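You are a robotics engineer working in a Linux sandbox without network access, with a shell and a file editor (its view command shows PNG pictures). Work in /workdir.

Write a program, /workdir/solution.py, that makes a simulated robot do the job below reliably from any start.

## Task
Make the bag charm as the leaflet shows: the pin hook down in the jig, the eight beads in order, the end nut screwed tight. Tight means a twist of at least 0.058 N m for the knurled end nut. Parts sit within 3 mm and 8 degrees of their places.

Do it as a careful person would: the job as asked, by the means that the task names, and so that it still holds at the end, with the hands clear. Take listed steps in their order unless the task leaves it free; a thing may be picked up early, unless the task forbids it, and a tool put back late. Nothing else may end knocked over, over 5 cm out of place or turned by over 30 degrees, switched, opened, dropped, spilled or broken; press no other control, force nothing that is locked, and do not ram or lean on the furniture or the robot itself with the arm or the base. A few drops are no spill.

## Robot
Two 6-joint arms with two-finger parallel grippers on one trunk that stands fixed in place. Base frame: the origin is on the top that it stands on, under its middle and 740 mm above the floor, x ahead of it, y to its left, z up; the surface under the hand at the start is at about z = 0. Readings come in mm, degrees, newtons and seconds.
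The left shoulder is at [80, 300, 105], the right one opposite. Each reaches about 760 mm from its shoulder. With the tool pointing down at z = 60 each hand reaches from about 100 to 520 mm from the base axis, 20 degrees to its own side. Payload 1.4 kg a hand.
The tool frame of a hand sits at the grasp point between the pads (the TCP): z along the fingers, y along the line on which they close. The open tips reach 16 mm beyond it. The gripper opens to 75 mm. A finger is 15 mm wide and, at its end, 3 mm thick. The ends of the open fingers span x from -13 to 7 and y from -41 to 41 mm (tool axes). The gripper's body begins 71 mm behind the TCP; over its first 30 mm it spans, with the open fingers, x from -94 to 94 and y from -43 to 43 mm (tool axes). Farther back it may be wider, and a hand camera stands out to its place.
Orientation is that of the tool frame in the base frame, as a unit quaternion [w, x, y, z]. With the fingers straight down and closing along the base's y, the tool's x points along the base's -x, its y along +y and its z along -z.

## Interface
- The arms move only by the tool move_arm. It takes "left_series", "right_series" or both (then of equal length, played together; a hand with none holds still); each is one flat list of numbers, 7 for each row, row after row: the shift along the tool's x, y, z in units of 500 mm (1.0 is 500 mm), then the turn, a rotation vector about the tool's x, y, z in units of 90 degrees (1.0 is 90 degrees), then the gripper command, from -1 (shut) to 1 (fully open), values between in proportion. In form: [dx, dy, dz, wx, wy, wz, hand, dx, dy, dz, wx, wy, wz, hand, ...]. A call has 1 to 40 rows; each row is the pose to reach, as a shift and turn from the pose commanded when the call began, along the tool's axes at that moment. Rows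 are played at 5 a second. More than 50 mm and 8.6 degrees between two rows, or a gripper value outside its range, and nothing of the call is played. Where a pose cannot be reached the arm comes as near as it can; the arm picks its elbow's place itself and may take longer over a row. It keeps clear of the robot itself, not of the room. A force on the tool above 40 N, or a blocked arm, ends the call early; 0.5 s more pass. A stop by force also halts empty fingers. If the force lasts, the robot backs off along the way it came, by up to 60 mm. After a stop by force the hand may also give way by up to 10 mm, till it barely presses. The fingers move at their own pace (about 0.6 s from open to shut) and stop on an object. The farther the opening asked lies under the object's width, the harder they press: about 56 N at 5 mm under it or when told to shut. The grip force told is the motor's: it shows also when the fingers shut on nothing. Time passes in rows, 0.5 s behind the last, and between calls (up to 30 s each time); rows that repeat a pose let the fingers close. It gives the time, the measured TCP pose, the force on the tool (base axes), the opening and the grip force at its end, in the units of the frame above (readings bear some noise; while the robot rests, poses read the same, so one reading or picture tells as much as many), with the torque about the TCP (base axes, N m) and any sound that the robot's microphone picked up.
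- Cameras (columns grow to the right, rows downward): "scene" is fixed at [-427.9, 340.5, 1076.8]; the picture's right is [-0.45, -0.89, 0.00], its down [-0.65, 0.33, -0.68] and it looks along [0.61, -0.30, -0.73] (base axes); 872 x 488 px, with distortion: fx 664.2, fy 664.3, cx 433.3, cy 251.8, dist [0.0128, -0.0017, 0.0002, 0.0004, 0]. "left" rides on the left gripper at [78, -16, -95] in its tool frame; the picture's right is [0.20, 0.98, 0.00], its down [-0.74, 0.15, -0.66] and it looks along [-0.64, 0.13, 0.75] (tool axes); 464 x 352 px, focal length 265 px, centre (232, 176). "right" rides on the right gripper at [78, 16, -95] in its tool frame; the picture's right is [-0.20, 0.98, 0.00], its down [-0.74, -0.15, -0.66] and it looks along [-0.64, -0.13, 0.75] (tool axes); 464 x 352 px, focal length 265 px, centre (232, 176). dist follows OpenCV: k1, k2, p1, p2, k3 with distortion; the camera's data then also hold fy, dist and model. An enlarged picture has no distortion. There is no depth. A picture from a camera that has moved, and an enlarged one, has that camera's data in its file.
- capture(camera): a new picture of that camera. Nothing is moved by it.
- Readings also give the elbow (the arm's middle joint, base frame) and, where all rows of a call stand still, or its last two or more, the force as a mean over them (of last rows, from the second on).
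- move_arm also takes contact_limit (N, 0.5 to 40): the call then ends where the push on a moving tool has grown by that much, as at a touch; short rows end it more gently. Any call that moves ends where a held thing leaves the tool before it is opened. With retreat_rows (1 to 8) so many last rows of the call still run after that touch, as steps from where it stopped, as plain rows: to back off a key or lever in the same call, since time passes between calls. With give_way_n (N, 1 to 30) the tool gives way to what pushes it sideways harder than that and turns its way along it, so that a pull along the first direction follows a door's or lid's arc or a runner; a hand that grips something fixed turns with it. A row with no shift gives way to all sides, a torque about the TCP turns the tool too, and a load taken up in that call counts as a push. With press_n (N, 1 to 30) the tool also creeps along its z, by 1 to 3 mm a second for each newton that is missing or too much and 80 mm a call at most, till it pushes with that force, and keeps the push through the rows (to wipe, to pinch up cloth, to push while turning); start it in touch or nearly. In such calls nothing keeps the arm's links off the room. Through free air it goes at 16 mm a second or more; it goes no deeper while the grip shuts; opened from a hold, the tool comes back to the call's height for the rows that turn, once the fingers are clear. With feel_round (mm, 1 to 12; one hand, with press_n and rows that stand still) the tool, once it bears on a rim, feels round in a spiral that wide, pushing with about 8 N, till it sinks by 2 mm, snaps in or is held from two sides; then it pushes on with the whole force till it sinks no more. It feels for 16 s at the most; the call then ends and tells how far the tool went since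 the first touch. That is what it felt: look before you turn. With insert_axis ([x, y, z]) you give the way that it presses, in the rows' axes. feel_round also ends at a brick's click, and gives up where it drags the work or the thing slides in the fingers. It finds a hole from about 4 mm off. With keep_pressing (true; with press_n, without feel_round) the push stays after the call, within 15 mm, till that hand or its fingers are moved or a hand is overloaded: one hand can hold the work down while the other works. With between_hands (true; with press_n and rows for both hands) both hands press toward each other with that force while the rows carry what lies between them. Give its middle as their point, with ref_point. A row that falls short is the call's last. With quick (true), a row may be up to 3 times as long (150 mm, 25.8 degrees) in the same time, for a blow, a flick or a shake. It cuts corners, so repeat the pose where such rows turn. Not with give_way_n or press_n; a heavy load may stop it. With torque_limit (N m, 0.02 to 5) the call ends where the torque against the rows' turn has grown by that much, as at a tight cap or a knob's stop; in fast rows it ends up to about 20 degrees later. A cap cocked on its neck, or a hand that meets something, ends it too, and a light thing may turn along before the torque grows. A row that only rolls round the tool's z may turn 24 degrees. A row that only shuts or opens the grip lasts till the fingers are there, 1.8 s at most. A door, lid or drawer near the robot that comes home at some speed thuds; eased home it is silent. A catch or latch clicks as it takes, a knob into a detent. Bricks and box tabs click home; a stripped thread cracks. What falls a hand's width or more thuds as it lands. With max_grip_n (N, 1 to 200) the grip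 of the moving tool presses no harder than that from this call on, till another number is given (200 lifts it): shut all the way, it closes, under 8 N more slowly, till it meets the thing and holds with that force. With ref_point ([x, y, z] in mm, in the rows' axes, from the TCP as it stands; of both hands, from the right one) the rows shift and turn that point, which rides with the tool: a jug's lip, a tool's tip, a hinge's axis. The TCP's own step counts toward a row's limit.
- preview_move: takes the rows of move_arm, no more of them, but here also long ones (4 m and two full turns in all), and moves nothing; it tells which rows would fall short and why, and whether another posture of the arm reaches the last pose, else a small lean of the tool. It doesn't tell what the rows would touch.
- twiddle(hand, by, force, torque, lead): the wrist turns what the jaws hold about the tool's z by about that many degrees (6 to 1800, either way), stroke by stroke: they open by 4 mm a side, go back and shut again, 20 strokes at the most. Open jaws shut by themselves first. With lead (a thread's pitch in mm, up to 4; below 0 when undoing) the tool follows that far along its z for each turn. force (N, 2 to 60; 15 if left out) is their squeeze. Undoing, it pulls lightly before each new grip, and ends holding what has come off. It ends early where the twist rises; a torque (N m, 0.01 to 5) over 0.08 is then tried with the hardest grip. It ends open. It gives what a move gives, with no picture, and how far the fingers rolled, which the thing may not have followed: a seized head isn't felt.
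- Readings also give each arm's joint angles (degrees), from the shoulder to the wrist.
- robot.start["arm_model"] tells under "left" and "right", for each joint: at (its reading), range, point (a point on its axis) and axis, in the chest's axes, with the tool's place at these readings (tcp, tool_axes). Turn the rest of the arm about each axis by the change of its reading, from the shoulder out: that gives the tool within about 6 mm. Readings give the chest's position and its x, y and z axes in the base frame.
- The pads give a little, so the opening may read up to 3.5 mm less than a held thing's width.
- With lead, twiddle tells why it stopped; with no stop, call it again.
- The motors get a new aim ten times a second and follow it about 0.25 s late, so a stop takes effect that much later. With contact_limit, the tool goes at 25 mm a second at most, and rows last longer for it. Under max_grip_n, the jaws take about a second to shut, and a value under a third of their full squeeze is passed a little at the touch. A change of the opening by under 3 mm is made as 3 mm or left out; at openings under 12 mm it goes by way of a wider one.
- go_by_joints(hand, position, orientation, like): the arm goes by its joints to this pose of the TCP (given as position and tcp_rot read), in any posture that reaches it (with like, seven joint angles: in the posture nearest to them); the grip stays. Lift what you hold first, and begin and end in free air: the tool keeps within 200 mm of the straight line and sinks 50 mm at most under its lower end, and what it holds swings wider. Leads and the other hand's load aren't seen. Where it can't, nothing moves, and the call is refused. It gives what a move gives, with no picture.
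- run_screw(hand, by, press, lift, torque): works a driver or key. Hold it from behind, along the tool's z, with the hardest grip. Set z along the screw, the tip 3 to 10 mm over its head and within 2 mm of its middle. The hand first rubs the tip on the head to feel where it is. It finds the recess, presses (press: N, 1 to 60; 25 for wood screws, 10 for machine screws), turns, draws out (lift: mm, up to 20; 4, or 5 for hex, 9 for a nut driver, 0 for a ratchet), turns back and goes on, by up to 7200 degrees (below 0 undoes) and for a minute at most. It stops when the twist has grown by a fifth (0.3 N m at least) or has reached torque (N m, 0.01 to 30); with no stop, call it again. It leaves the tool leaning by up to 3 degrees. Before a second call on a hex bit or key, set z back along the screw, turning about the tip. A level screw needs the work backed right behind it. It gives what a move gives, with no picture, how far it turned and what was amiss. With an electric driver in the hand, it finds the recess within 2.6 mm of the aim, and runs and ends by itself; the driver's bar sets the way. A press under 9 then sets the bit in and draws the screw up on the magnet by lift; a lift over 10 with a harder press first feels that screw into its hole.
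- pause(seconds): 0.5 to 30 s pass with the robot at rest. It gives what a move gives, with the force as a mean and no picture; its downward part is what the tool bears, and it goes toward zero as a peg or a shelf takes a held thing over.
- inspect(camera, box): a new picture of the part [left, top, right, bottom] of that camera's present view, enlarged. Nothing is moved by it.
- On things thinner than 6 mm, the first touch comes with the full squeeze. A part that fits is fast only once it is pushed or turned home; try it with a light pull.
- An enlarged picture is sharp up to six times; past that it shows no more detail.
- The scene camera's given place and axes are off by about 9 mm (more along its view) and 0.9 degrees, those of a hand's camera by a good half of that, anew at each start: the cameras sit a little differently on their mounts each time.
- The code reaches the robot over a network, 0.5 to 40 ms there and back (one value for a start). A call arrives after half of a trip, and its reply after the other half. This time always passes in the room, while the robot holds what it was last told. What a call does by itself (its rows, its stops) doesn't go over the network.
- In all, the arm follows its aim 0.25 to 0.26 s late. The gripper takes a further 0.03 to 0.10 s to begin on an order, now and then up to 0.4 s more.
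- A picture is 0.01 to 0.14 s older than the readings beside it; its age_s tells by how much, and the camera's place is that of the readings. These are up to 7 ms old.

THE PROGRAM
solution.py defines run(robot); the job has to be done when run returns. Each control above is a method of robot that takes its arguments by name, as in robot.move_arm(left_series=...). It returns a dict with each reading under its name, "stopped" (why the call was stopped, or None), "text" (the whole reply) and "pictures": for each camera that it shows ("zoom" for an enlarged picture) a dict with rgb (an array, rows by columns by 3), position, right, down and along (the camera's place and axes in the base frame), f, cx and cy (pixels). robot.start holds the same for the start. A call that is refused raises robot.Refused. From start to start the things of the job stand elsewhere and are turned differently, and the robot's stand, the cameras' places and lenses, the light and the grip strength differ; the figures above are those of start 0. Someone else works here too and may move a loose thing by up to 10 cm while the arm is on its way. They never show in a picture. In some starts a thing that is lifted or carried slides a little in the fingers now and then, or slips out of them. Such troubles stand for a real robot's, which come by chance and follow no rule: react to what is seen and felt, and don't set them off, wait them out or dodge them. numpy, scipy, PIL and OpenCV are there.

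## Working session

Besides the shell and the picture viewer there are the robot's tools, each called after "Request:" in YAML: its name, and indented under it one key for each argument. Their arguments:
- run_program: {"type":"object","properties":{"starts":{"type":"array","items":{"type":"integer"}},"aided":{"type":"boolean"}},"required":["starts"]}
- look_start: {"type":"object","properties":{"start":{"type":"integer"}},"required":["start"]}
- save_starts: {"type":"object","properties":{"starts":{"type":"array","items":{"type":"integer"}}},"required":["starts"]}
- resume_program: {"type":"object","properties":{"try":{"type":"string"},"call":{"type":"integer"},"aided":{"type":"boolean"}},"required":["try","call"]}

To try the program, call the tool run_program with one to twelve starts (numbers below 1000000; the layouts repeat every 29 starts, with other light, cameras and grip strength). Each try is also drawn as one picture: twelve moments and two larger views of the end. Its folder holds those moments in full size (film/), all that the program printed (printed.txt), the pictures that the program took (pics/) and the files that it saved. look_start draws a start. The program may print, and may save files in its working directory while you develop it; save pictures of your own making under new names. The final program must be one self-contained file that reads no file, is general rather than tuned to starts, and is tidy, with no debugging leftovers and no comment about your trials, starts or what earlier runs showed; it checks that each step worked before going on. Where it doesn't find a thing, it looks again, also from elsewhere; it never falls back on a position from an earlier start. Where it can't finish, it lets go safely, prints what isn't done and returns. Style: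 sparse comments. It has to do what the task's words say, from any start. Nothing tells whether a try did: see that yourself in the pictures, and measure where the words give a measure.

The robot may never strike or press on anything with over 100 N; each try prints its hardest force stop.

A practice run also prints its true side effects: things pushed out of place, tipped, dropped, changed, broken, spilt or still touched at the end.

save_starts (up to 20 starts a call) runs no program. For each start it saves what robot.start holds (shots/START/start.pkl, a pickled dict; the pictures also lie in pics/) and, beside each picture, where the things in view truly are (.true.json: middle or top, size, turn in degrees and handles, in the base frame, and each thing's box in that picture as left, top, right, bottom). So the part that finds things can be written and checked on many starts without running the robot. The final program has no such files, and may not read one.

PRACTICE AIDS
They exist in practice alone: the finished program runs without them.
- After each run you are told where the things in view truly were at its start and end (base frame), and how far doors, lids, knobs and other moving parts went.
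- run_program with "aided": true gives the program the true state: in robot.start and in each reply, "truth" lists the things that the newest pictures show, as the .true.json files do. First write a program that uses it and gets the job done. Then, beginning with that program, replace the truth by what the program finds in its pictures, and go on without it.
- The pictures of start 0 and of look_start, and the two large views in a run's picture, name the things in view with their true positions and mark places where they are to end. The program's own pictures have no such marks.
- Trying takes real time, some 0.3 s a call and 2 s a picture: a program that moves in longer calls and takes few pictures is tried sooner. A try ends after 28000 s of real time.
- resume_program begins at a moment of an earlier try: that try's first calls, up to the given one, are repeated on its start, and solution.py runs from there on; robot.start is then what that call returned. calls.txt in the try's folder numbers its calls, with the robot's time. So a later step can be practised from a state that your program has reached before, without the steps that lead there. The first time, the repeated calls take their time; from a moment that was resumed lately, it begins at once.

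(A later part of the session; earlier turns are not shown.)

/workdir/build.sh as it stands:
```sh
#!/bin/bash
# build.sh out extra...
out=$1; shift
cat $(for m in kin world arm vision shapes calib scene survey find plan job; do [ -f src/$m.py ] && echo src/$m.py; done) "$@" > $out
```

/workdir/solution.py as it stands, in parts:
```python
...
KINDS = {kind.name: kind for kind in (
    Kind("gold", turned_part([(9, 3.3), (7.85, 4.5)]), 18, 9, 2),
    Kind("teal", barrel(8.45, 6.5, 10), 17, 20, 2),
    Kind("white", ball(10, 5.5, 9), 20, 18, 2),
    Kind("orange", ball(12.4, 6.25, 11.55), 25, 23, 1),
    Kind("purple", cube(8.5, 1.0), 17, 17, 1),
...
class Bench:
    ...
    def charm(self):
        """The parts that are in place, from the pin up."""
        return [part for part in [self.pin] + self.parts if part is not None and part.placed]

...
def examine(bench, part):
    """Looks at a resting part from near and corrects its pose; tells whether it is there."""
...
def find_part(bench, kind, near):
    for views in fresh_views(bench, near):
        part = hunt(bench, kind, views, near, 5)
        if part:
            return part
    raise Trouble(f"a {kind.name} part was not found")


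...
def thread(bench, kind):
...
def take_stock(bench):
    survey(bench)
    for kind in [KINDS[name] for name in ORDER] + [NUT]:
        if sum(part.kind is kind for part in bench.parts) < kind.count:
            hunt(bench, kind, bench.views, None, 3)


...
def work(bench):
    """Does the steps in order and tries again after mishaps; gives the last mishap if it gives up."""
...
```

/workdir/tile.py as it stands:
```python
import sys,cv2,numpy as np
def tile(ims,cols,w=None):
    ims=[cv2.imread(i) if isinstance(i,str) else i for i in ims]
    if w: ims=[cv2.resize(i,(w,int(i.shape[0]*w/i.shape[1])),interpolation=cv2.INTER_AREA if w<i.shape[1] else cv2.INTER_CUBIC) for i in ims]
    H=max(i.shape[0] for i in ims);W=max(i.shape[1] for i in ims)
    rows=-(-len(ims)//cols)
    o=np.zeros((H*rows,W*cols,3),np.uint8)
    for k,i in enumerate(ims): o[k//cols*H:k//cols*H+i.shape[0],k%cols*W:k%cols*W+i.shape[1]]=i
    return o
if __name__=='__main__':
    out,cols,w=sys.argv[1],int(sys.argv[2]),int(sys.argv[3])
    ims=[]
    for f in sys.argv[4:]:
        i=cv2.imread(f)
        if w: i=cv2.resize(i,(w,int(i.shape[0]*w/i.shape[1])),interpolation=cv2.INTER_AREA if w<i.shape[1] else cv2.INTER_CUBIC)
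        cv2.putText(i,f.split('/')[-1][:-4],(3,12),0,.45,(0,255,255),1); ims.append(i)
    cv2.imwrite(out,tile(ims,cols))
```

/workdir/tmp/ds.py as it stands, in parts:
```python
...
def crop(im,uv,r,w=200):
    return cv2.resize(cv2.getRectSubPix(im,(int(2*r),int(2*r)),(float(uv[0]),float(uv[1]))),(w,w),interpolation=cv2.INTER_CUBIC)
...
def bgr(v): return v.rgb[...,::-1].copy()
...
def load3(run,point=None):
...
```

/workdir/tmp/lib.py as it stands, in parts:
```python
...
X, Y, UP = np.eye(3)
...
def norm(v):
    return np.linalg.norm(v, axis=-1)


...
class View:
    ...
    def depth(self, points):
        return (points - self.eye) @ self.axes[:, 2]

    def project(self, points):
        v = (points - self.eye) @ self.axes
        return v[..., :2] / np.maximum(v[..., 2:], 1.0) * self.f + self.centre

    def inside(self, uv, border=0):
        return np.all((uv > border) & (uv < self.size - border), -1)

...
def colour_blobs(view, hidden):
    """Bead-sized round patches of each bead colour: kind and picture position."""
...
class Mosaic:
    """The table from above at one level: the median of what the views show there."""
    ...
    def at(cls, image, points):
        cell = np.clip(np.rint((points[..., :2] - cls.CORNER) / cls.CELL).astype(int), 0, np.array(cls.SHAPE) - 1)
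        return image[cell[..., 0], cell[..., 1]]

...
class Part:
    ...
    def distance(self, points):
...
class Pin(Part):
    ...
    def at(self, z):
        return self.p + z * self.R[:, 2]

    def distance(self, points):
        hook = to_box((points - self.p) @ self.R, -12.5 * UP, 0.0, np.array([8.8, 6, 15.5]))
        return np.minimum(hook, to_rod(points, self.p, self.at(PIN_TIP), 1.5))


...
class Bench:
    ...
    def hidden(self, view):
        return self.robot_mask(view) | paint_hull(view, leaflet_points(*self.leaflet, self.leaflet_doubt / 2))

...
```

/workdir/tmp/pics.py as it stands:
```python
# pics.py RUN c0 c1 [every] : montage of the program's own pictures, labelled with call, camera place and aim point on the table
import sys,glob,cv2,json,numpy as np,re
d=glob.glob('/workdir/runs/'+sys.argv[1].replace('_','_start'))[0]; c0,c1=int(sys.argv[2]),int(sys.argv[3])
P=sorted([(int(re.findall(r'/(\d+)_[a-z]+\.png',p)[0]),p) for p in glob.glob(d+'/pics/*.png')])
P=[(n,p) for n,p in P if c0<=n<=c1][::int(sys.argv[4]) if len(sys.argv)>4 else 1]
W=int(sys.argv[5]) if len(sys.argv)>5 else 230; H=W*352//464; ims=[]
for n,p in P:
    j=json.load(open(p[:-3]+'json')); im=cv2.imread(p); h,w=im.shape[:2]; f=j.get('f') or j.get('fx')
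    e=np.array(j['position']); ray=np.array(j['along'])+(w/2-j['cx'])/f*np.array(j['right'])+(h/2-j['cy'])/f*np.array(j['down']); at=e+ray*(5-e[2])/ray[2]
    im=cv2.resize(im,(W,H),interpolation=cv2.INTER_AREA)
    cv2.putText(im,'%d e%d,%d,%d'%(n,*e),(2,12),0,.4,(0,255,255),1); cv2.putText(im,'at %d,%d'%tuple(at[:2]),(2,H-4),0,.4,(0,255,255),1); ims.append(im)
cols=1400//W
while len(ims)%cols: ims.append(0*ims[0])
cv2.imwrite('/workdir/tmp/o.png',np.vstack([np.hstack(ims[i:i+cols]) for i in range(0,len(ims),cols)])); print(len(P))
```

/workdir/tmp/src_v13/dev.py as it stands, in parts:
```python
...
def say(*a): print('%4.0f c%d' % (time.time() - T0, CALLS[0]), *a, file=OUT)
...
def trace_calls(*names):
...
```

View /workdir/tmp/o.png

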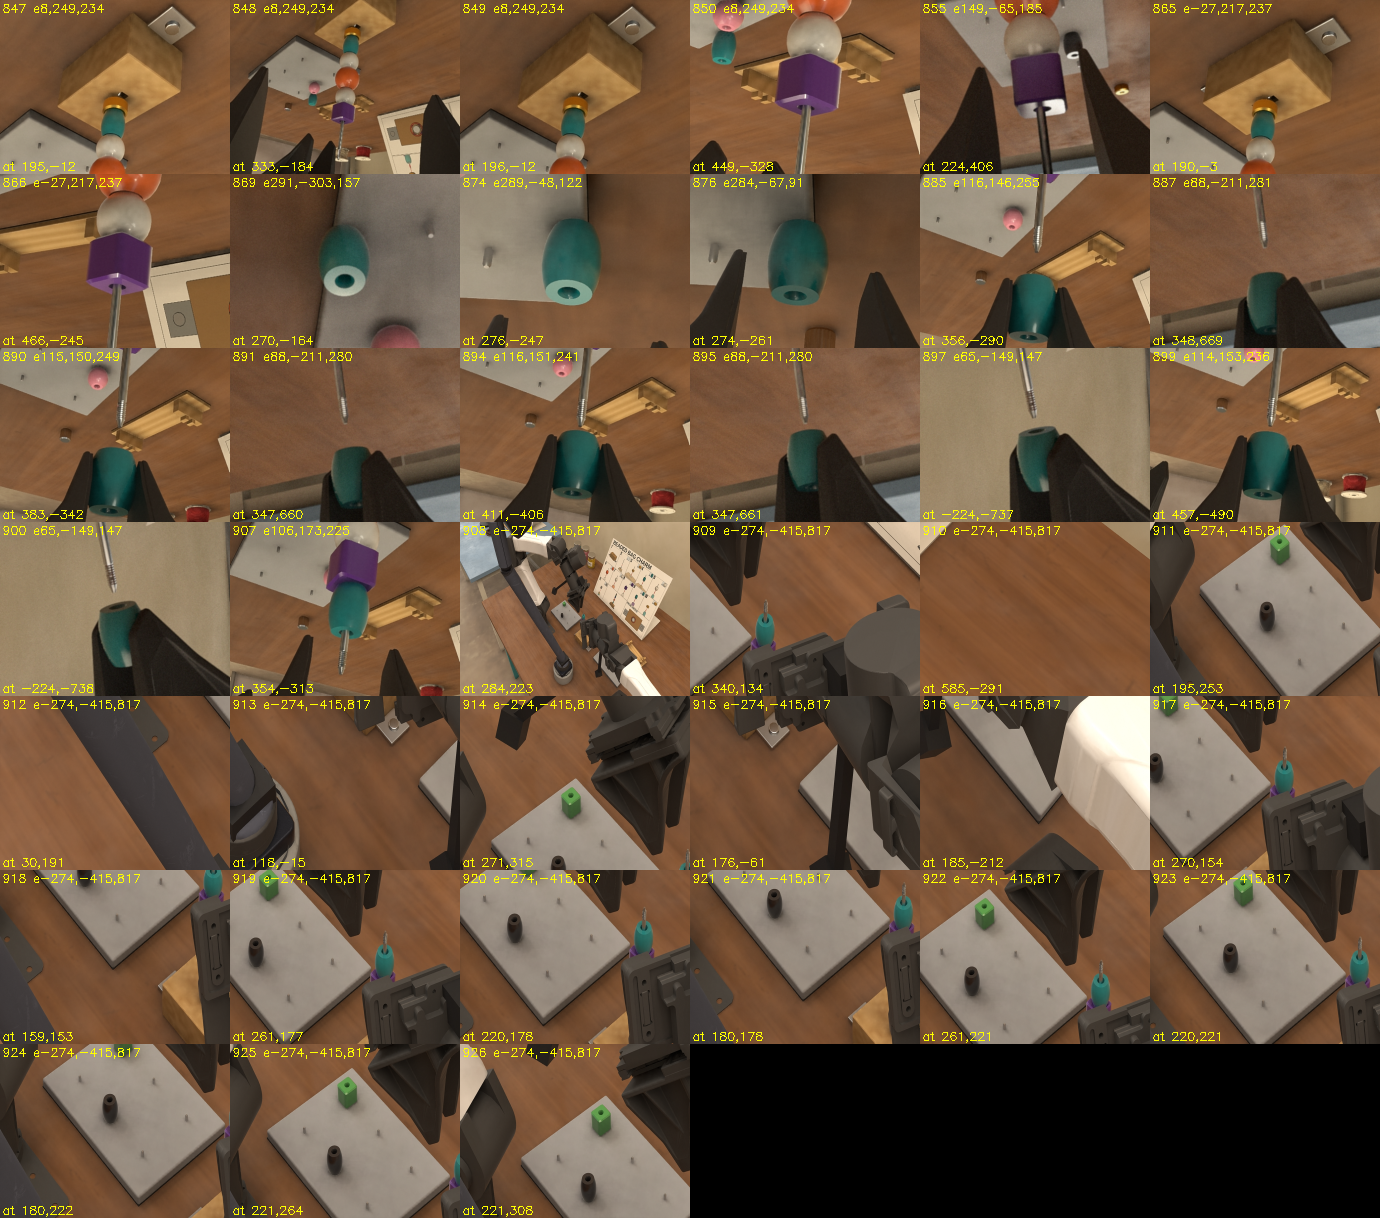

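```bash
cd /workdir && cat > src/exp_far.py <<'E'
CAP=1300
def experiment(b):
    take_stock(b)
    far=[p for p in b.parts if p.kind.name=='white' and p.p[0]>650]
    if far:
        for p in b.parts:
            if p.kind.name=='white' and p is not far[0]: p.kind=KINDS['pink']
        globals()['steps_left']=lambda b: [("the pin", stand_pin),('white',lambda b: thread(b,KINDS['white']))][len(b.charm()):]
        b.tight=True
        say('WORK',work(b))
    else:
        for p in b.parts:
            if p.kind.name=='gold': say('EXAMINE',examine(b,p))
        if sum(p.kind.name=='gold' for p in b.parts)<2: find_part(b,KINDS['gold'],None)
trace_calls('candidates')
E
./build.sh solution.py src/dev.py src/full.py src/exp_far.py; cat src/survey.py; sed -n '/^class Mosaic/,/^def /p' src/*.py | head -120
```

```text
# -------------------------------------------------------------- the survey

# inward turn, radius, height, swing and tilt of the poses that each arm looks from
SURVEY = [(-25, 200, 190, 0, 12), (15, 200, 190, 0, 12), (55, 200, 190, 0, 12), (95, 200, 190, 10, 15),
          (85, 300, 160, -55, 15), (65, 340, 180, 45, 22), (50, 400, 200, -10, 28), (25, 300, 130, 55, 25),
          (5, 380, 170, -10, 20), (-5, 330, 130, 75, 10)]
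OUTSKIRTS = [(130, 200, 190, 0, 20), (100, 330, 190, 20, 25), (30, 470, 170, 0, 35), (0, 470, 170, 0, 35),
             (-30, 370, 190, 0, 25), (-70, 230, 190, 0, 15), (-120, 200, 190, 0, 15)]


def scene_tiles(bench):
    return [bench.zoom(bench.scene, uv, 2.7) for uv in itertools.product((145, 436, 727), (81, 244, 407))]


def look_round(bench, poses):
    """Yields the view from each of these poses of each arm."""
    for arm in bench.arms.values():
        bench.park(bench.other(arm))
        for pose in poses:
            q = bench.polar_pose(arm, *pose)
            if q is not None:
                bench.travel(arm, q, grip=75)
                yield bench.capture(arm)
    bench.park(arm)


def gather_views(bench):
    """Wide views, close-ups of beads and fingertip sightings from all three cameras."""
    wide, close, tips = scene_tiles(bench), [], []
    for number, view in enumerate(look_round(bench, SURVEY)):
        arm = view.camera
        wide.append(view)
        spots = [uv for _, uv, _ in colour_blobs(view, bench.hidden(view))]
        close += [bench.zoom(arm, uv, 6) for uv in spots if norm(view.on_level(uv, 10) - view.eye) < 480]
        for sign in (-1, 1) if number % 3 == 1 else ():
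            p, R = arm.pose
            tips.append(fingertip(bench.close_up(arm, p + R @ [4, sign * 39, 12], 20), sign))
    return wide, close, [tip for tip in tips if tip]


def upright_poses(kind, p):
    return [(p, spin(2, yaw * DEG)) for yaw in (range(0, 90, 10) if kind.square else [0])]


def calibrate(bench, wide, close, tips):
    """Calibrates the arms and cameras on the beads, and gives those."""
    blobs = [(view, name, uv) for view in wide for name, uv, _ in colour_blobs(view, bench.hidden(view))]
    beads = calibrate_roughly(bench.cameras, blobs, tips)
    for reach in (6, 2):
        sightings = []
        for view in close + [view for view in wide if view.camera is bench.scene]:
            view.update()
            for kind, mark in beads:
                p = mark.place
                if view.inside(view.project(p), 12 * view.f / view.depth(p)):
                    fit = search(view, kind.shape, upright_poses(kind, p), reach, [6, 6, 6, 0.01, 0.01, 1], count=2)
                    if fit and fit.score > 0.38:
                        sightings.append(Sighting(view, mark, view.project(fit.p), 0.5))
            view.fields.clear()
        for kind, mark in beads:
            mark.level, mark.doubt = rest_level(kind, mark.place[2] - 2), 0.5
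        if len(sightings) < 12:
            raise Trouble("too few beads are in view to calibrate on")
        adjust(bench.cameras, sightings, tips)
    for view in wide + close:
        view.update()
    return [Part(kind, (mark.place, np.eye(3))) for kind, mark in beads if any(s.target is mark for s in sightings)]


def fit_fixture(views, masks, shape, pose):
    def shows(view, mask):
        uv = view.project(pose[0] + 15 * UP)
        return view.inside(uv, 20) and not mask[int(uv[1]), int(uv[0])] and 50 < view.depth(pose[0]) < 2 * view.f

    views = [view for view, mask in zip(views, masks) if shows(view, mask)]
    return Fit(views, shape, Fit(views, shape, pose, LYING_FLAT, reach=7).pose, LYING_FLAT, reach=2.5)


def woodiness(mosaic):
    colours = mosaic.colours
    return np.clip(-4 * (colours[..., 1] + colours[..., 2]), 0, 1) * is_tint(colours, "wood", 0.3) * (colours[..., 0] > -0.2)


def clutter_map(bench, mosaic):
    """Distances to the large unknown things: where no view shows bare table."""
    flat = mosaic.places * [1, 1, 0]
    known = [to_fixture(flat, *fixture) for fixture in bench.fixtures()] + [to_feet(flat) - 10]
    unknown = (mosaic.seen & ~mosaic.bare & (np.min(known, 0) > 8)).astype(np.uint8)
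    large = cv2.morphologyEx(unknown, cv2.MORPH_OPEN, cv2.getStructuringElement(cv2.MORPH_ELLIPSE, (13, 13)))
    return np.maximum(cv2.distanceTransform(1 - large, cv2.DIST_L2, 5) * mosaic.CELL - 10, 0)


def find_fixtures(bench, views):
    """Finds the leaflet, the boards, the jig, the pin's rest and the clutter."""
    bench.note_leaflet(views, 15.0)
    masks = [bench.hidden(view) for view in views]
    low, high = Mosaic(views, masks, 9), Mosaic(views, masks, JIG_TOP)

    def best(found, shape):
        fits = [fit_fixture(views, masks, shape, pose) for _, pose in found]
        return sorted([fit for fit in fits if fit.score > 0.2], key=lambda fit: -fit.score)

    jigs = best(high.rectangles(woodiness(high), JIG_HALF, 3), JIG)
    if not jigs:
        raise Trouble("the jig was not found")
    bench.jig = jigs[0].pose
    grey = is_tint(low.colours, "grey", 0.17) & (low.colours[..., 0] > 0)
    bench.boards = [fit.pose for fit in best(low.rectangles(grey, BOARD_HALF, 3), BOARD)[:2]]
    wood = woodiness(low) * (to_fixture(low.places, bench.jig, JIG_BOXES) > 12)
    bench.rest = next((fit.pose for fit in best(low.rectangles(wood, REST_HALF, 2), REST)), None)
    bench.clutter = clutter_map(bench, low)
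    for view in views:
        view.fields.clear()


def survey(bench):
    first = bench.zoom(bench.scene, (0, 0), 1)
    bench.note_leaflet([first], 70.0)
    for arm in bench.arms.values():
        bench.park(arm)
    bench.note_leaflet([first, bench.zoom(bench.scene, (0, 0), 1)], 70.0)
    wide, close, tips = gather_views(bench)
    bench.parts = calibrate(bench, wide, close, tips)
    bench.views = wide
    find_fixtures(bench, wide)
class Mosaic:
    """The table from above at one level: the median of what the views show there."""

    CELL, CORNER, SHAPE = 2.5, np.array([-250, -700]), (420, 560)

    @classmethod
    def at(cls, image, points):
        cell = np.clip(np.rint((points[..., :2] - cls.CORNER) / cls.CELL).astype(int), 0, np.array(cls.SHAPE) - 1)
        return image[cell[..., 0], cell[..., 1]]

    def __init__(self, views, masks, level):
        flat = np.dstack(np.indices(self.SHAPE)) * self.CELL + self.CORNER
        self.places = np.dstack([flat, np.full(self.SHAPE, level)]).astype(np.float32)
        layers = np.full(self.places.shape + (len(views),), 9999, np.int16)
        count, self.bare = np.zeros(self.SHAPE, int), np.zeros(self.SHAPE, bool)
        for number, (view, mask) in enumerate(zip(views, masks)):
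            local = (self.places - view.eye.astype(np.float32)) @ view.axes.astype(np.float32)
            uv = local[..., :2] / np.maximum(local[..., 2:], 1) * np.float32(view.f) + view.centre.astype(np.float32)
            slope = (view.eye[2] - level) / norm(local)
            seen = view.inside(uv, 2) & (local[..., 2] > 50) & (slope > 0.25)
            seen[seen] = ~mask[tuple(uv[seen].astype(int).T[::-1])]
            if seen.any():
                colours, steep = sample(view.colours(), uv[seen]), seen & (slope > 0.45)
                self.bare[seen] |= is_tint(colours, "table", 0.14) & (colours[:, 0] > -0.9)
                layers[steep, :, number] = 1000 * colours[steep[seen]]
                count += steep
        layers.sort()
        middle = sum(np.take_along_axis(layers, np.maximum(count - k, 0)[..., None, None] // 2, -1)[..., 0] for k in (0, 1))
        self.seen = count > 0
        self.colours = np.where(self.seen[..., None], middle / 2000, 0).astype(np.float32)

    def rectangles(self, likeness, half, count):
        """The best places and yaws of rectangles filled with likeness and bare around, with scores."""
        span = int((norm(half) + 14) / self.CELL)
        offsets = np.stack(np.meshgrid(*[np.arange(-span, span + 1) * self.CELL] * 2, [0], indexing="ij"), -1)[:, :, 0]
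        best, yaws = np.zeros((2,) + self.SHAPE)
        for yaw in np.arange(0, 180, 4) * DEG:
            beyond = (np.abs(offsets @ spin(2, yaw))[..., :2] - half).max(-1)
            inner, outer = beyond < 0, (beyond > 2) & (beyond < 14)
            score = cv2.filter2D(likeness.astype(np.float32), -1, inner / inner.sum() - outer / outer.sum())
            yaws[score > best] = yaw
            best = np.maximum(best, score)
        found = []
        for _ in range(count):
            at = np.unravel_index(best.argmax(), best.shape)
            yaw = yaws[at]
            found.append((best[at], (self.places[at] * [1.0, 1, 0], spin(2, yaw))))
            best[to_box(self.places, self.places[at], yaw, np.r_[half, 1]) < half[1]] = -1
        return found

    def oddness(self):
        around = cv2.medianBlur(np.clip(self.colours * 60 + 128, 0, 255).astype(np.uint8), 13) / 60 - 128 / 60
        return np.minimum(norm((self.colours - around) * [0.6, 1, 1]), 0.4)

    def spots(self, count):
        """Places of bead-sized spots that differ from what lies around them, the plainest first."""
        odd = cv2.GaussianBlur(self.oddness(), (0, 0), 1.3)
        odd = (odd - 0.8 * cv2.blur(odd, (13, 13))) * cv2.erode(self.seen.astype(np.uint8), np.ones((7, 7)))
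        peaks = np.argwhere((odd == cv2.dilate(odd, np.ones((7, 7)))) & (odd > 0.03))
        peaks = peaks[np.argsort(-odd[tuple(peaks.T)])[:count]]
        return self.places[tuple(peaks.T)].astype(float)


# --------------------------------------------------------------- obstacles

LEAFLET_WIDTH, LEAFLET_LENGTH, LEAFLET_LEAN = 420.0, 297.0, 27 * DEG
# the camera mast and the arms' feet, as rods with a radius
POSTS = [(0 * UP, 44 * UP, 48), (0 * UP, np.array([-90.0, 0, 700]), 36)]
POSTS += [(shoulder(side) * [1, 1, 0], shoulder(side), 48) for side in SIDE]


def hand_spheres(side, opening):
```

Request:
run_program:
  starts: [1026,1027]
  aided: true

```text
start 1026: the program ran to its end; ended at 505 s after 405 calls; force stops 4, the hardest at 46 N; side effects: none; picture: runs/066_start1026/film.png
truly, at the start (base frame, mm): charm pin middle [546.0, 113.0, 22.0], turned 79.0 degrees; gold disc bead middle [269.0, 100.0, 5.0], turned 39.0 degrees; teal barrel bead middle [312.0, -113.0, 10.0], turned -106.0 degrees; white round bead middle [6.0, -94.0, 9.0], turned -153.0 degrees; large orange bead middle [692.0, 38.0, 12.0], turned 165.0 degrees; white round bead middle [695.0, -63.0, 9.0], turned 175.0 degrees; purple cube bead middle [338.0, 91.0, 9.0], turned -41.0 degrees; teal barrel bead middle [407.0, 94.0, 10.0], turned 12.0 degrees; gold disc bead middle [286.0, -14.0, 7.0], turned 142.0 degrees; knurled end nut middle [437.0, -85.0, 8.0], turned -79.0 degrees; leaflet middle [439.0, 336.0, 133.0], turned -16.0 degrees; pin rest middle [550.0, 112.0, 13.0], turned -11.0 degrees; pink round bead middle [540.0, 35.0, 19.0], turned 0.0 degrees; bead board middle [540.0, 5.0, 8.0], turned 0.0 degrees; bead board middle [160.0, 5.0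, 8.0], turned 0.0 degrees; black barrel bead middle [160.0, -25.0, 20.0], turned 0.0 degrees
truly, at the end (base frame, mm): charm pin middle [350.0, -20.0, 93.0], turned 180.0 degrees; gold disc bead middle [269.0, 100.0, 5.0], turned 39.0 degrees; teal barrel bead middle [312.0, -113.0, 10.0], turned -106.0 degrees; white round bead middle [6.0, -94.0, 9.0], turned -153.0 degrees; large orange bead middle [692.0, 38.0, 12.0], turned 165.0 degrees; white round bead middle [350.0, -20.0, 46.0], turned 179.0 degrees; purple cube bead middle [338.0, 91.0, 9.0], turned -41.0 degrees; teal barrel bead middle [407.0, 94.0, 10.0], turned 12.0 degrees; gold disc bead middle [286.0, -14.0, 7.0], turned 142.0 degrees; knurled end nut middle [437.0, -85.0, 8.0], turned -79.0 degrees; pink round bead middle [540.0, 35.0, 19.0], turned 0.0 degrees; bead board middle [540.0, 5.0, 8.0], turned 0.0 degrees; pin rest middle [550.0, 113.0, 13.0], turned -11.0 degrees; black barrel bead middle [160.0, -25.0, 20.0], turned 0.0 degrees; bead board middle [160.0, 5.0, 8.0], turned 0.0 degrees; leaflet middle [439.0, 336.0, 133.0], turned -16.0 degrees
Trying again, as stopped in row 2 (right hand): the force on the tool passed its limit at 46 N (the readings are from after the stop); the commanded pose is now the measured one.
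Trying again, as stopped in row 2 (right hand): the force on the tool passed its limit at 40 N (the readings are from after the stop); the commanded pose is now the measured one.
Trying again, as a pose is out of reach.
Trying again, as the white part is not where it was.
Trying again, as stopped in row 2 (right hand): the force on the tool passed its limit at 40 N (the readings are from after the stop); the commanded pose is now the measured one.
Trying again, as a pose is out of reach.
Trying again, as a pose is out of reach.

start 1027: the program ran to its end; ended at 568 s after 519 calls; force stops 0; side effects: none; picture: runs/066_start1027/film.png
truly, at the start (base frame, mm): charm pin middle [361.0, -185.0, 22.0], turned -8.0 degrees; teal barrel bead middle [280.0, -182.0, 20.0], turned -33.0 degrees; white round bead middle [318.0, 228.0, 9.0], turned 135.0 degrees; large orange bead middle [109.0, -3.0, 12.0], turned 31.0 degrees; purple cube bead middle [52.0, 72.0, 9.0], turned 9.0 degrees; teal barrel bead middle [267.0, 4.0, 10.0], turned -29.0 degrees; gold disc bead middle [329.0, 142.0, 5.0], turned 58.0 degrees; knurled end nut middle [284.0, -289.0, 8.0], turned 2.0 degrees; pin rest middle [361.0, -188.0, 13.0], turned -98.0 degrees; green cube bead middle [235.0, 295.0, 19.0], turned -90.0 degrees; bead board middle [205.0, 240.0, 8.0], turned -90.0 degrees; pink round bead middle [253.0, -137.0, 19.0], turned -90.0 degrees; black barrel bead middle [175.0, 240.0, 20.0], turned -90.0 degrees; bead board middle [223.0, -137.0, 8.0], turned -90.0 degrees; sealed bead jar middle [630.0, 440.0, 40.0], turned -81.0 degrees; cord spool middle [640.0, -420.0, 20.0], turned -99.0 degrees
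truly, at the end (base frame, mm): gold disc bead middle [132.0, 411.0, 5.0], turned 100.0 degrees; white round bead middle [318.0, 228.0, 9.0], turned 135.0 degrees; large orange bead middle [109.0, -3.0, 12.0], turned 31.0 degrees; white round bead middle [239.0, -285.0, 9.0], turned 36.0 degrees; purple cube bead middle [52.0, 72.0, 9.0], turned 9.0 degrees; teal barrel bead middle [267.0, 4.0, 10.0], turned -29.0 degrees; gold disc bead middle [329.0, 142.0, 5.0], turned 58.0 degrees; knurled end nut middle [284.0, -289.0, 8.0], turned 2.0 degrees; pink round bead middle [253.0, -137.0, 19.0], turned -90.0 degrees; bead board middle [223.0, -137.0, 8.0], turned -90.0 degrees; black barrel bead middle [175.0, 240.0, 20.0], turned -90.0 degrees; bead board middle [205.0, 240.0, 8.0], turned -90.0 degrees; green cube bead middle [235.0, 295.0, 19.0], turned -90.0 degrees; leaflet middle [552.0, 34.0, 133.0], turned -93.0 degrees
FAILED a gold part was not found
```

```bash
cd /workdir && cut -c1-420 runs/066_start1027/out.txt | head -50; ./build.sh tmp/lib.py; cat > tmp/u4.py <<'E'
from ds import *
b,V=load3('066_1027'); G=np.array([132,411,5.])
print('clutter at bead',Mosaic.at(b.clutter,G),'dist',b.distance(G[None]*[1,1,0]+20*UP,b.parts+b.boards),'leaflet',b.leaflet,b.leaflet_doubt,'boards',[x[0] for x in b.boards])
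ims=[]
for v in V:
    if v.f<300 or v.tag=='scene_tiles':
        uv=v.project(G)
        if v.inside(uv,5) and v.depth(G)>0:
            m=b.hidden(v); bl=[(n,u.round()) for n,u,_ in colour_blobs(v,m) if norm(u-uv)<15]
            print(v.e['n'],v.tag,v.camera.side,uv.round(),'hidden',m[int(uv[1]),int(uv[0])],'range',norm(G-v.eye).round(),bl)
            im=bgr(v); im[m]=im[m]//2+np.uint8([100,0,0]); ims.append(crop(im,uv,50,200))
c=np.clip(b.clutter*4,0,255).astype(np.uint8); c=cv2.cvtColor(c,cv2.COLOR_GRAY2BGR); cell=((G[:2]-Mosaic.CORNER)/2.5).astype(int); cv2.circle(c,(int(cell[1]),int(cell[0])),4,(0,0,255),1)
while len(ims)%7: ims.append(0*ims[0])
top=np.vstack([np.hstack(ims[i:i+7]) for i in range(0,len(ims),7)]); o=np.zeros((420,1400,3),np.uint8); o[:,:560]=c[::-1,::-1]
cv2.imwrite('tmp/o.png',np.vstack([top,o]))
E
PYTHONPATH=tmp python tmp/u4.py
```

```text
   0 c0 STEP take_stock
   3 c2  park(left) -> None
   4 c3  park(right) -> None
  13 c13  park(right) -> None
  55 c64  park(left) -> None
  96 c121  park(right) -> None
 125 c121   candidates(gold [29] None) -> [41]
 208 c168  hunt(gold [29] None 3) -> None
 211 c168   candidates(gold [29] None) -> [41]
 286 c219  hunt(gold [29] None 3) -> None
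 288 c219   candidates(nut [29] None) -> [42]
 337 c244  hunt(nut [29] None 3) -> nut@[ 282.4 -290.8    7.6] z[ 0. -0.  1.]
 337 c244 jig [179.52  47.73   0.05] 89.9270300615603 rest [ 358.24 -189.69   -0.01] teal@[266.3   2.   10.3] z[0. 0. 1.] teal@[ 279.1 -184.6   20. ] z[0. 0. 1.] purple@[50.9 69.9  8.5] z[0. 0. 1.] orange@[108.1  -5.1  11.5] z[0. 0. 1.] pink@[ 252.  -139.6   19.1] z[0. 0. 1.] green@[234.8 294.   18.5] z[0. 0. 1.] white@[318.1 225.9   9.1] z[0. 0. 1.] white@[ 237.9 -289.7    9. ] z[0. 0. 1.] gold@[329.2 140.    4.2] z
 338 c245 TRUTH 
 338 c245 checkpoint take_stock0
 342 c247  examine(gold@[329.2 140.    4.2] z[0. 0. 1.]) -> True
 342 c247 EXAMINE True
 344 c247    candidates(gold [29] None) -> [41]
 424 c299   hunt(gold [29] None 5) -> None
 428 c300   park(right) -> None
 443 c315   park(left) -> None
 462 c330   park(right) -> None
 470 c339    candidates(gold [23] None) -> [40]
 550 c390   hunt(gold [23] None 5) -> None
 586 c392   park(right) -> None
 620 c427   park(left) -> None
 653 c462   park(right) -> None
 662 c471    candidates(gold [43] None) -> [42]
 740 c519   hunt(gold [43] None 5) -> None
 740 c519  find_part(gold None) TROUBLE a gold part was not found
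 740 c519 Traceback (most recent call last):
  File "solution.py", line 3126, in run
    try: globals().get('experiment',finish)(b)
         ~~~~~~~~~~~~~~~~~~~~~~~~~~~~~~~~~~^^^
  File "solution.py", line 3143, in experiment
    if sum(p.kind.name=='gold' for p in b.parts)<2: find_part(b,KINDS['gold'],None)
                                                    ~~~~~~~~~^^^^^^^^^^^^^^^^^^^^^^
  File "solution.py", line 3035, in traced
    try: r = fn(*a, **k); say(pad + head, '->', brief(r)); return r
             ~~^^^^^^^^^
  File "solution.py", line 1835, in find_part
    raise Trouble(f"a {kind.name} part was not found")
<run_path>.Trouble: a gold part was not found

 740 c519 END rss 393.104 cpu 223.460765775Traceback (most recent call last):
  File "/workdir/tmp/u4.py", line 1, in <module>
    from ds import *
  File "/workdir/tmp/ds.py", line 2, in <module>
    from tile import tile
  File "/workdir/tile.py", line 1, in <module>
    import sys,cv2,numpy as np
ModuleNotFoundError: No module named 'cv2'
```

View /workdir/tmp/o.png

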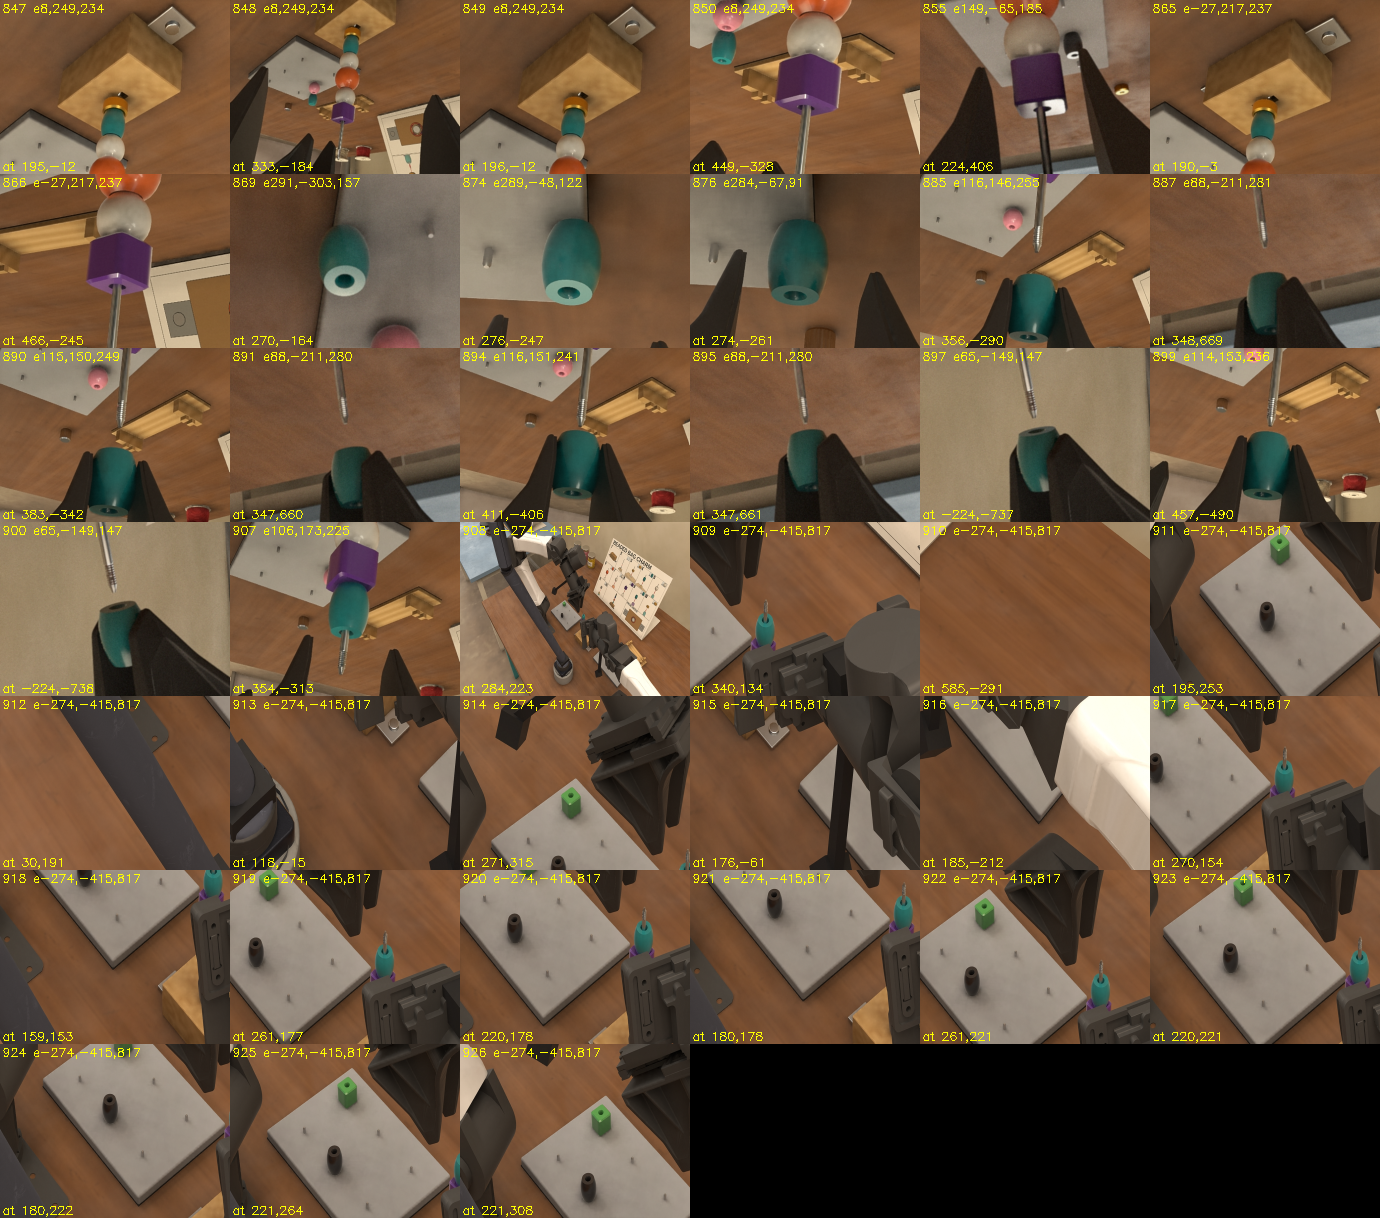

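```bash
cd /workdir && python tmp/u4.py
```

```text
clutter at bead 57.953484 dist [20.] leaflet (array([454.,  30.,   0.]), np.float64(-1.612877381209324)) 15.0 boards [array([ 221.49, -139.4 ,   -0.01]), array([203.73, 237.87,  -0.  ])]
3 scene_tiles scene [836. 200.] hidden True range 1229.0 []
6 scene_tiles scene [ 99. 200.] hidden True range 1229.0 []
56 look_round right [449. 207.] hidden False range 684.0 []
61 look_round right [183. 236.] hidden False range 695.0 []
73 look_round right [230. 194.] hidden False range 580.0 []
84 look_round right [393. 203.] hidden True range 742.0 []
267 look_round right [ 13. 200.] hidden False range 711.0 []
268 look_round right [111. 192.] hidden False range 677.0 []
275 scene_tiles scene [836. 200.] hidden True range 1229.0 []
278 scene_tiles scene [ 99. 200.] hidden True range 1229.0 []
311 hunt right [311. 275.] hidden False range 642.0 []
348 look_round right [448. 195.] hidden False range 678.0 []
349 look_round right [186. 235.] hidden False range 709.0 []
351 look_round right [233. 188.] hidden False range 573.0 []
353 look_round right [398. 197.] hidden False range 738.0 []
356 look_round right [ 12. 201.] hidden False range 710.0 []
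357 look_round right [113. 192.] hidden False range 678.0 []
364 scene_tiles scene [836. 200.] hidden True range 1229.0 []
367 scene_tiles scene [ 99. 200.] hidden True range 1229.0 []
404 hunt right [190. 279.] hidden False range 615.0 []
```

View /workdir/tmp/o.png

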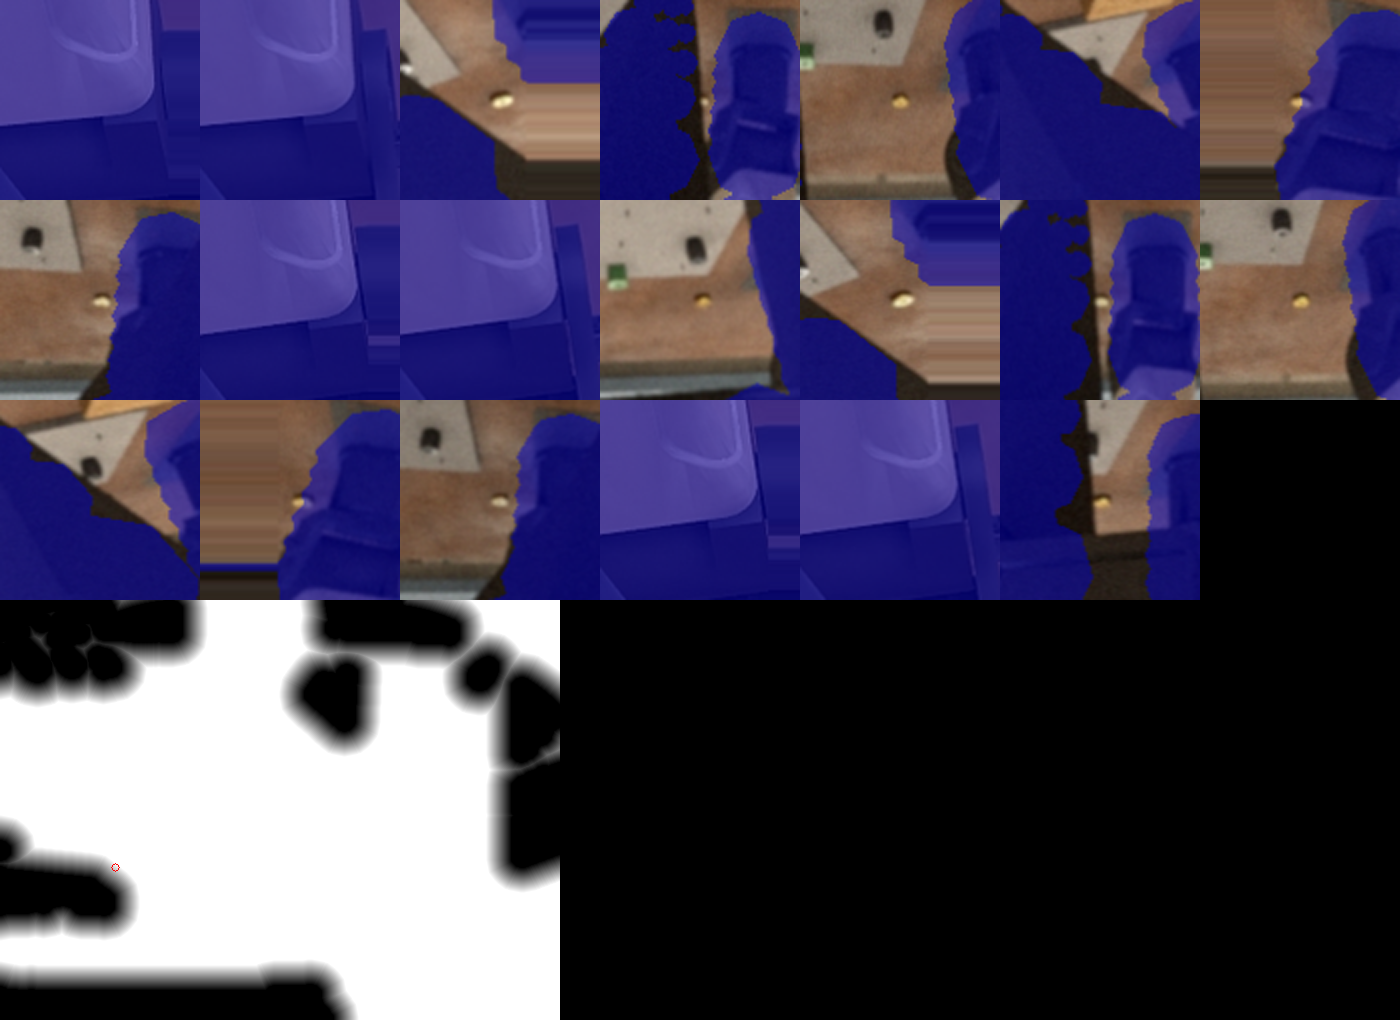

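```bash
cd /workdir; python tmp/pics.py 065_1027 535 780 2 200; sed -n 505,730p runs/065_start1027/calls.txt | awk '{printf "%s:%d:%s ",$1,$2,substr($4,1,1)}'
```

```text
29
505:599:m 506:600:m 507:601:m 508:603:m 509:603:p 510:604:m 511:614:m 512:616:m 513:617:m 514:618:m 515:618:p 516:619:m 517:622:m 518:623:m 519:623:i 520:627:m 521:633:m 522:633:i 523:634:m 524:634:i 525:636:m 526:637:m 527:637:p 528:639:m 529:645:m 530:646:m 531:647:m 532:648:m 533:648:i 534:674:m 535:680:m 536:681:m 537:682:m 538:683:m 539:683:p 540:685:m 541:687:m 542:690:m 543:694:m 544:694:i 545:694:i 546:697:m 547:699:m 548:699:i 549:702:m 550:704:m 551:704:i 552:706:m 553:706:m 554:707:m 555:707:i 556:709:m 557:710:m 558:712:m 559:712:p 560:714:m 561:717:m 562:723:m 563:724:m 564:725:m 565:725:i 566:751:m 567:756:m 568:758:m 569:759:m 570:760:m 571:760:p 572:762:m 573:766:m 574:770:m 575:770:i 576:770:i 577:773:m 578:775:m 579:775:i 580:779:m 581:784:m 582:784:i 583:785:m 584:785:i 585:787:m 586:788:m 587:789:m 588:789:p 589:791:m 590:795:m 591:801:m 592:802:m 593:803:m 594:804:m 595:804:i 596:828:m 597:833:m 598:835:m 599:836:m 600:837:m 601:837:p 602:838:m 603:842:m 604:847:m 605:847:i 606:847:i 607:852:m 608:854:m 609:854:i 610:857:m 611:857:i 612:861:m 613:863:m 614:863:i 615:864:m 616:864:i 617:866:m 618:866:m 619:868:m 620:868:p 621:870:m 622:875:m 623:881:m 624:882:m 625:883:m 626:883:i 627:911:m 628:916:m 629:918:m 630:919:m 631:920:m 632:920:p 633:922:m 634:925:m 635:929:m 636:929:i 637:929:i 638:932:m 639:933:m 640:933:i 641:937:m 642:943:m 643:943:i 644:945:m 645:946:m 646:947:m 647:947:i 648:948:m 649:949:m 650:951:m 651:951:p 652:952:m 653:956:m 654:961:m 655:962:m 656:963:m 657:963:i 658:993:m 659:999:m 660:1001:m 661:1002:m 662:1003:m 663:1003:p 664:1005:m 665:1007:m 666:1012:m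 667:1012:i 668:1012:i 669:1014:m 670:1016:m 671:1016:i 672:1024:m 673:1024:i 674:1028:m 675:1033:m 676:1033:i 677:1035:m 678:1035:i 679:1036:m 680:1038:m 681:1038:p 682:1040:m 683:1045:m 684:1046:m 685:1046:i 686:1046:i 687:1048:m 688:1048:i 689:1049:m 690:1050:m 691:1051:m 692:1051:i 693:1052:i 694:1053:m 695:1054:m 696:1054:i 697:1054:i 698:1055:m 699:1055:i 700:1055:i 701:1056:i 702:1058:m 703:1058:i 704:1062:m 705:1062:i 706:1063:m 707:1064:m 708:1065:m 709:1065:i 710:1065:i 711:1073:m 712:1073:i 713:1074:m 714:1075:m 715:1076:m 716:1076:i 717:1076:i 718:1077:m 719:1078:m 720:1079:m 721:1079:i 722:1079:i 723:1110:m 724:1115:m 725:1117:m 726:1118:m 727:1119:m 728:1119:p 729:1121:m 730:1126:m 
```

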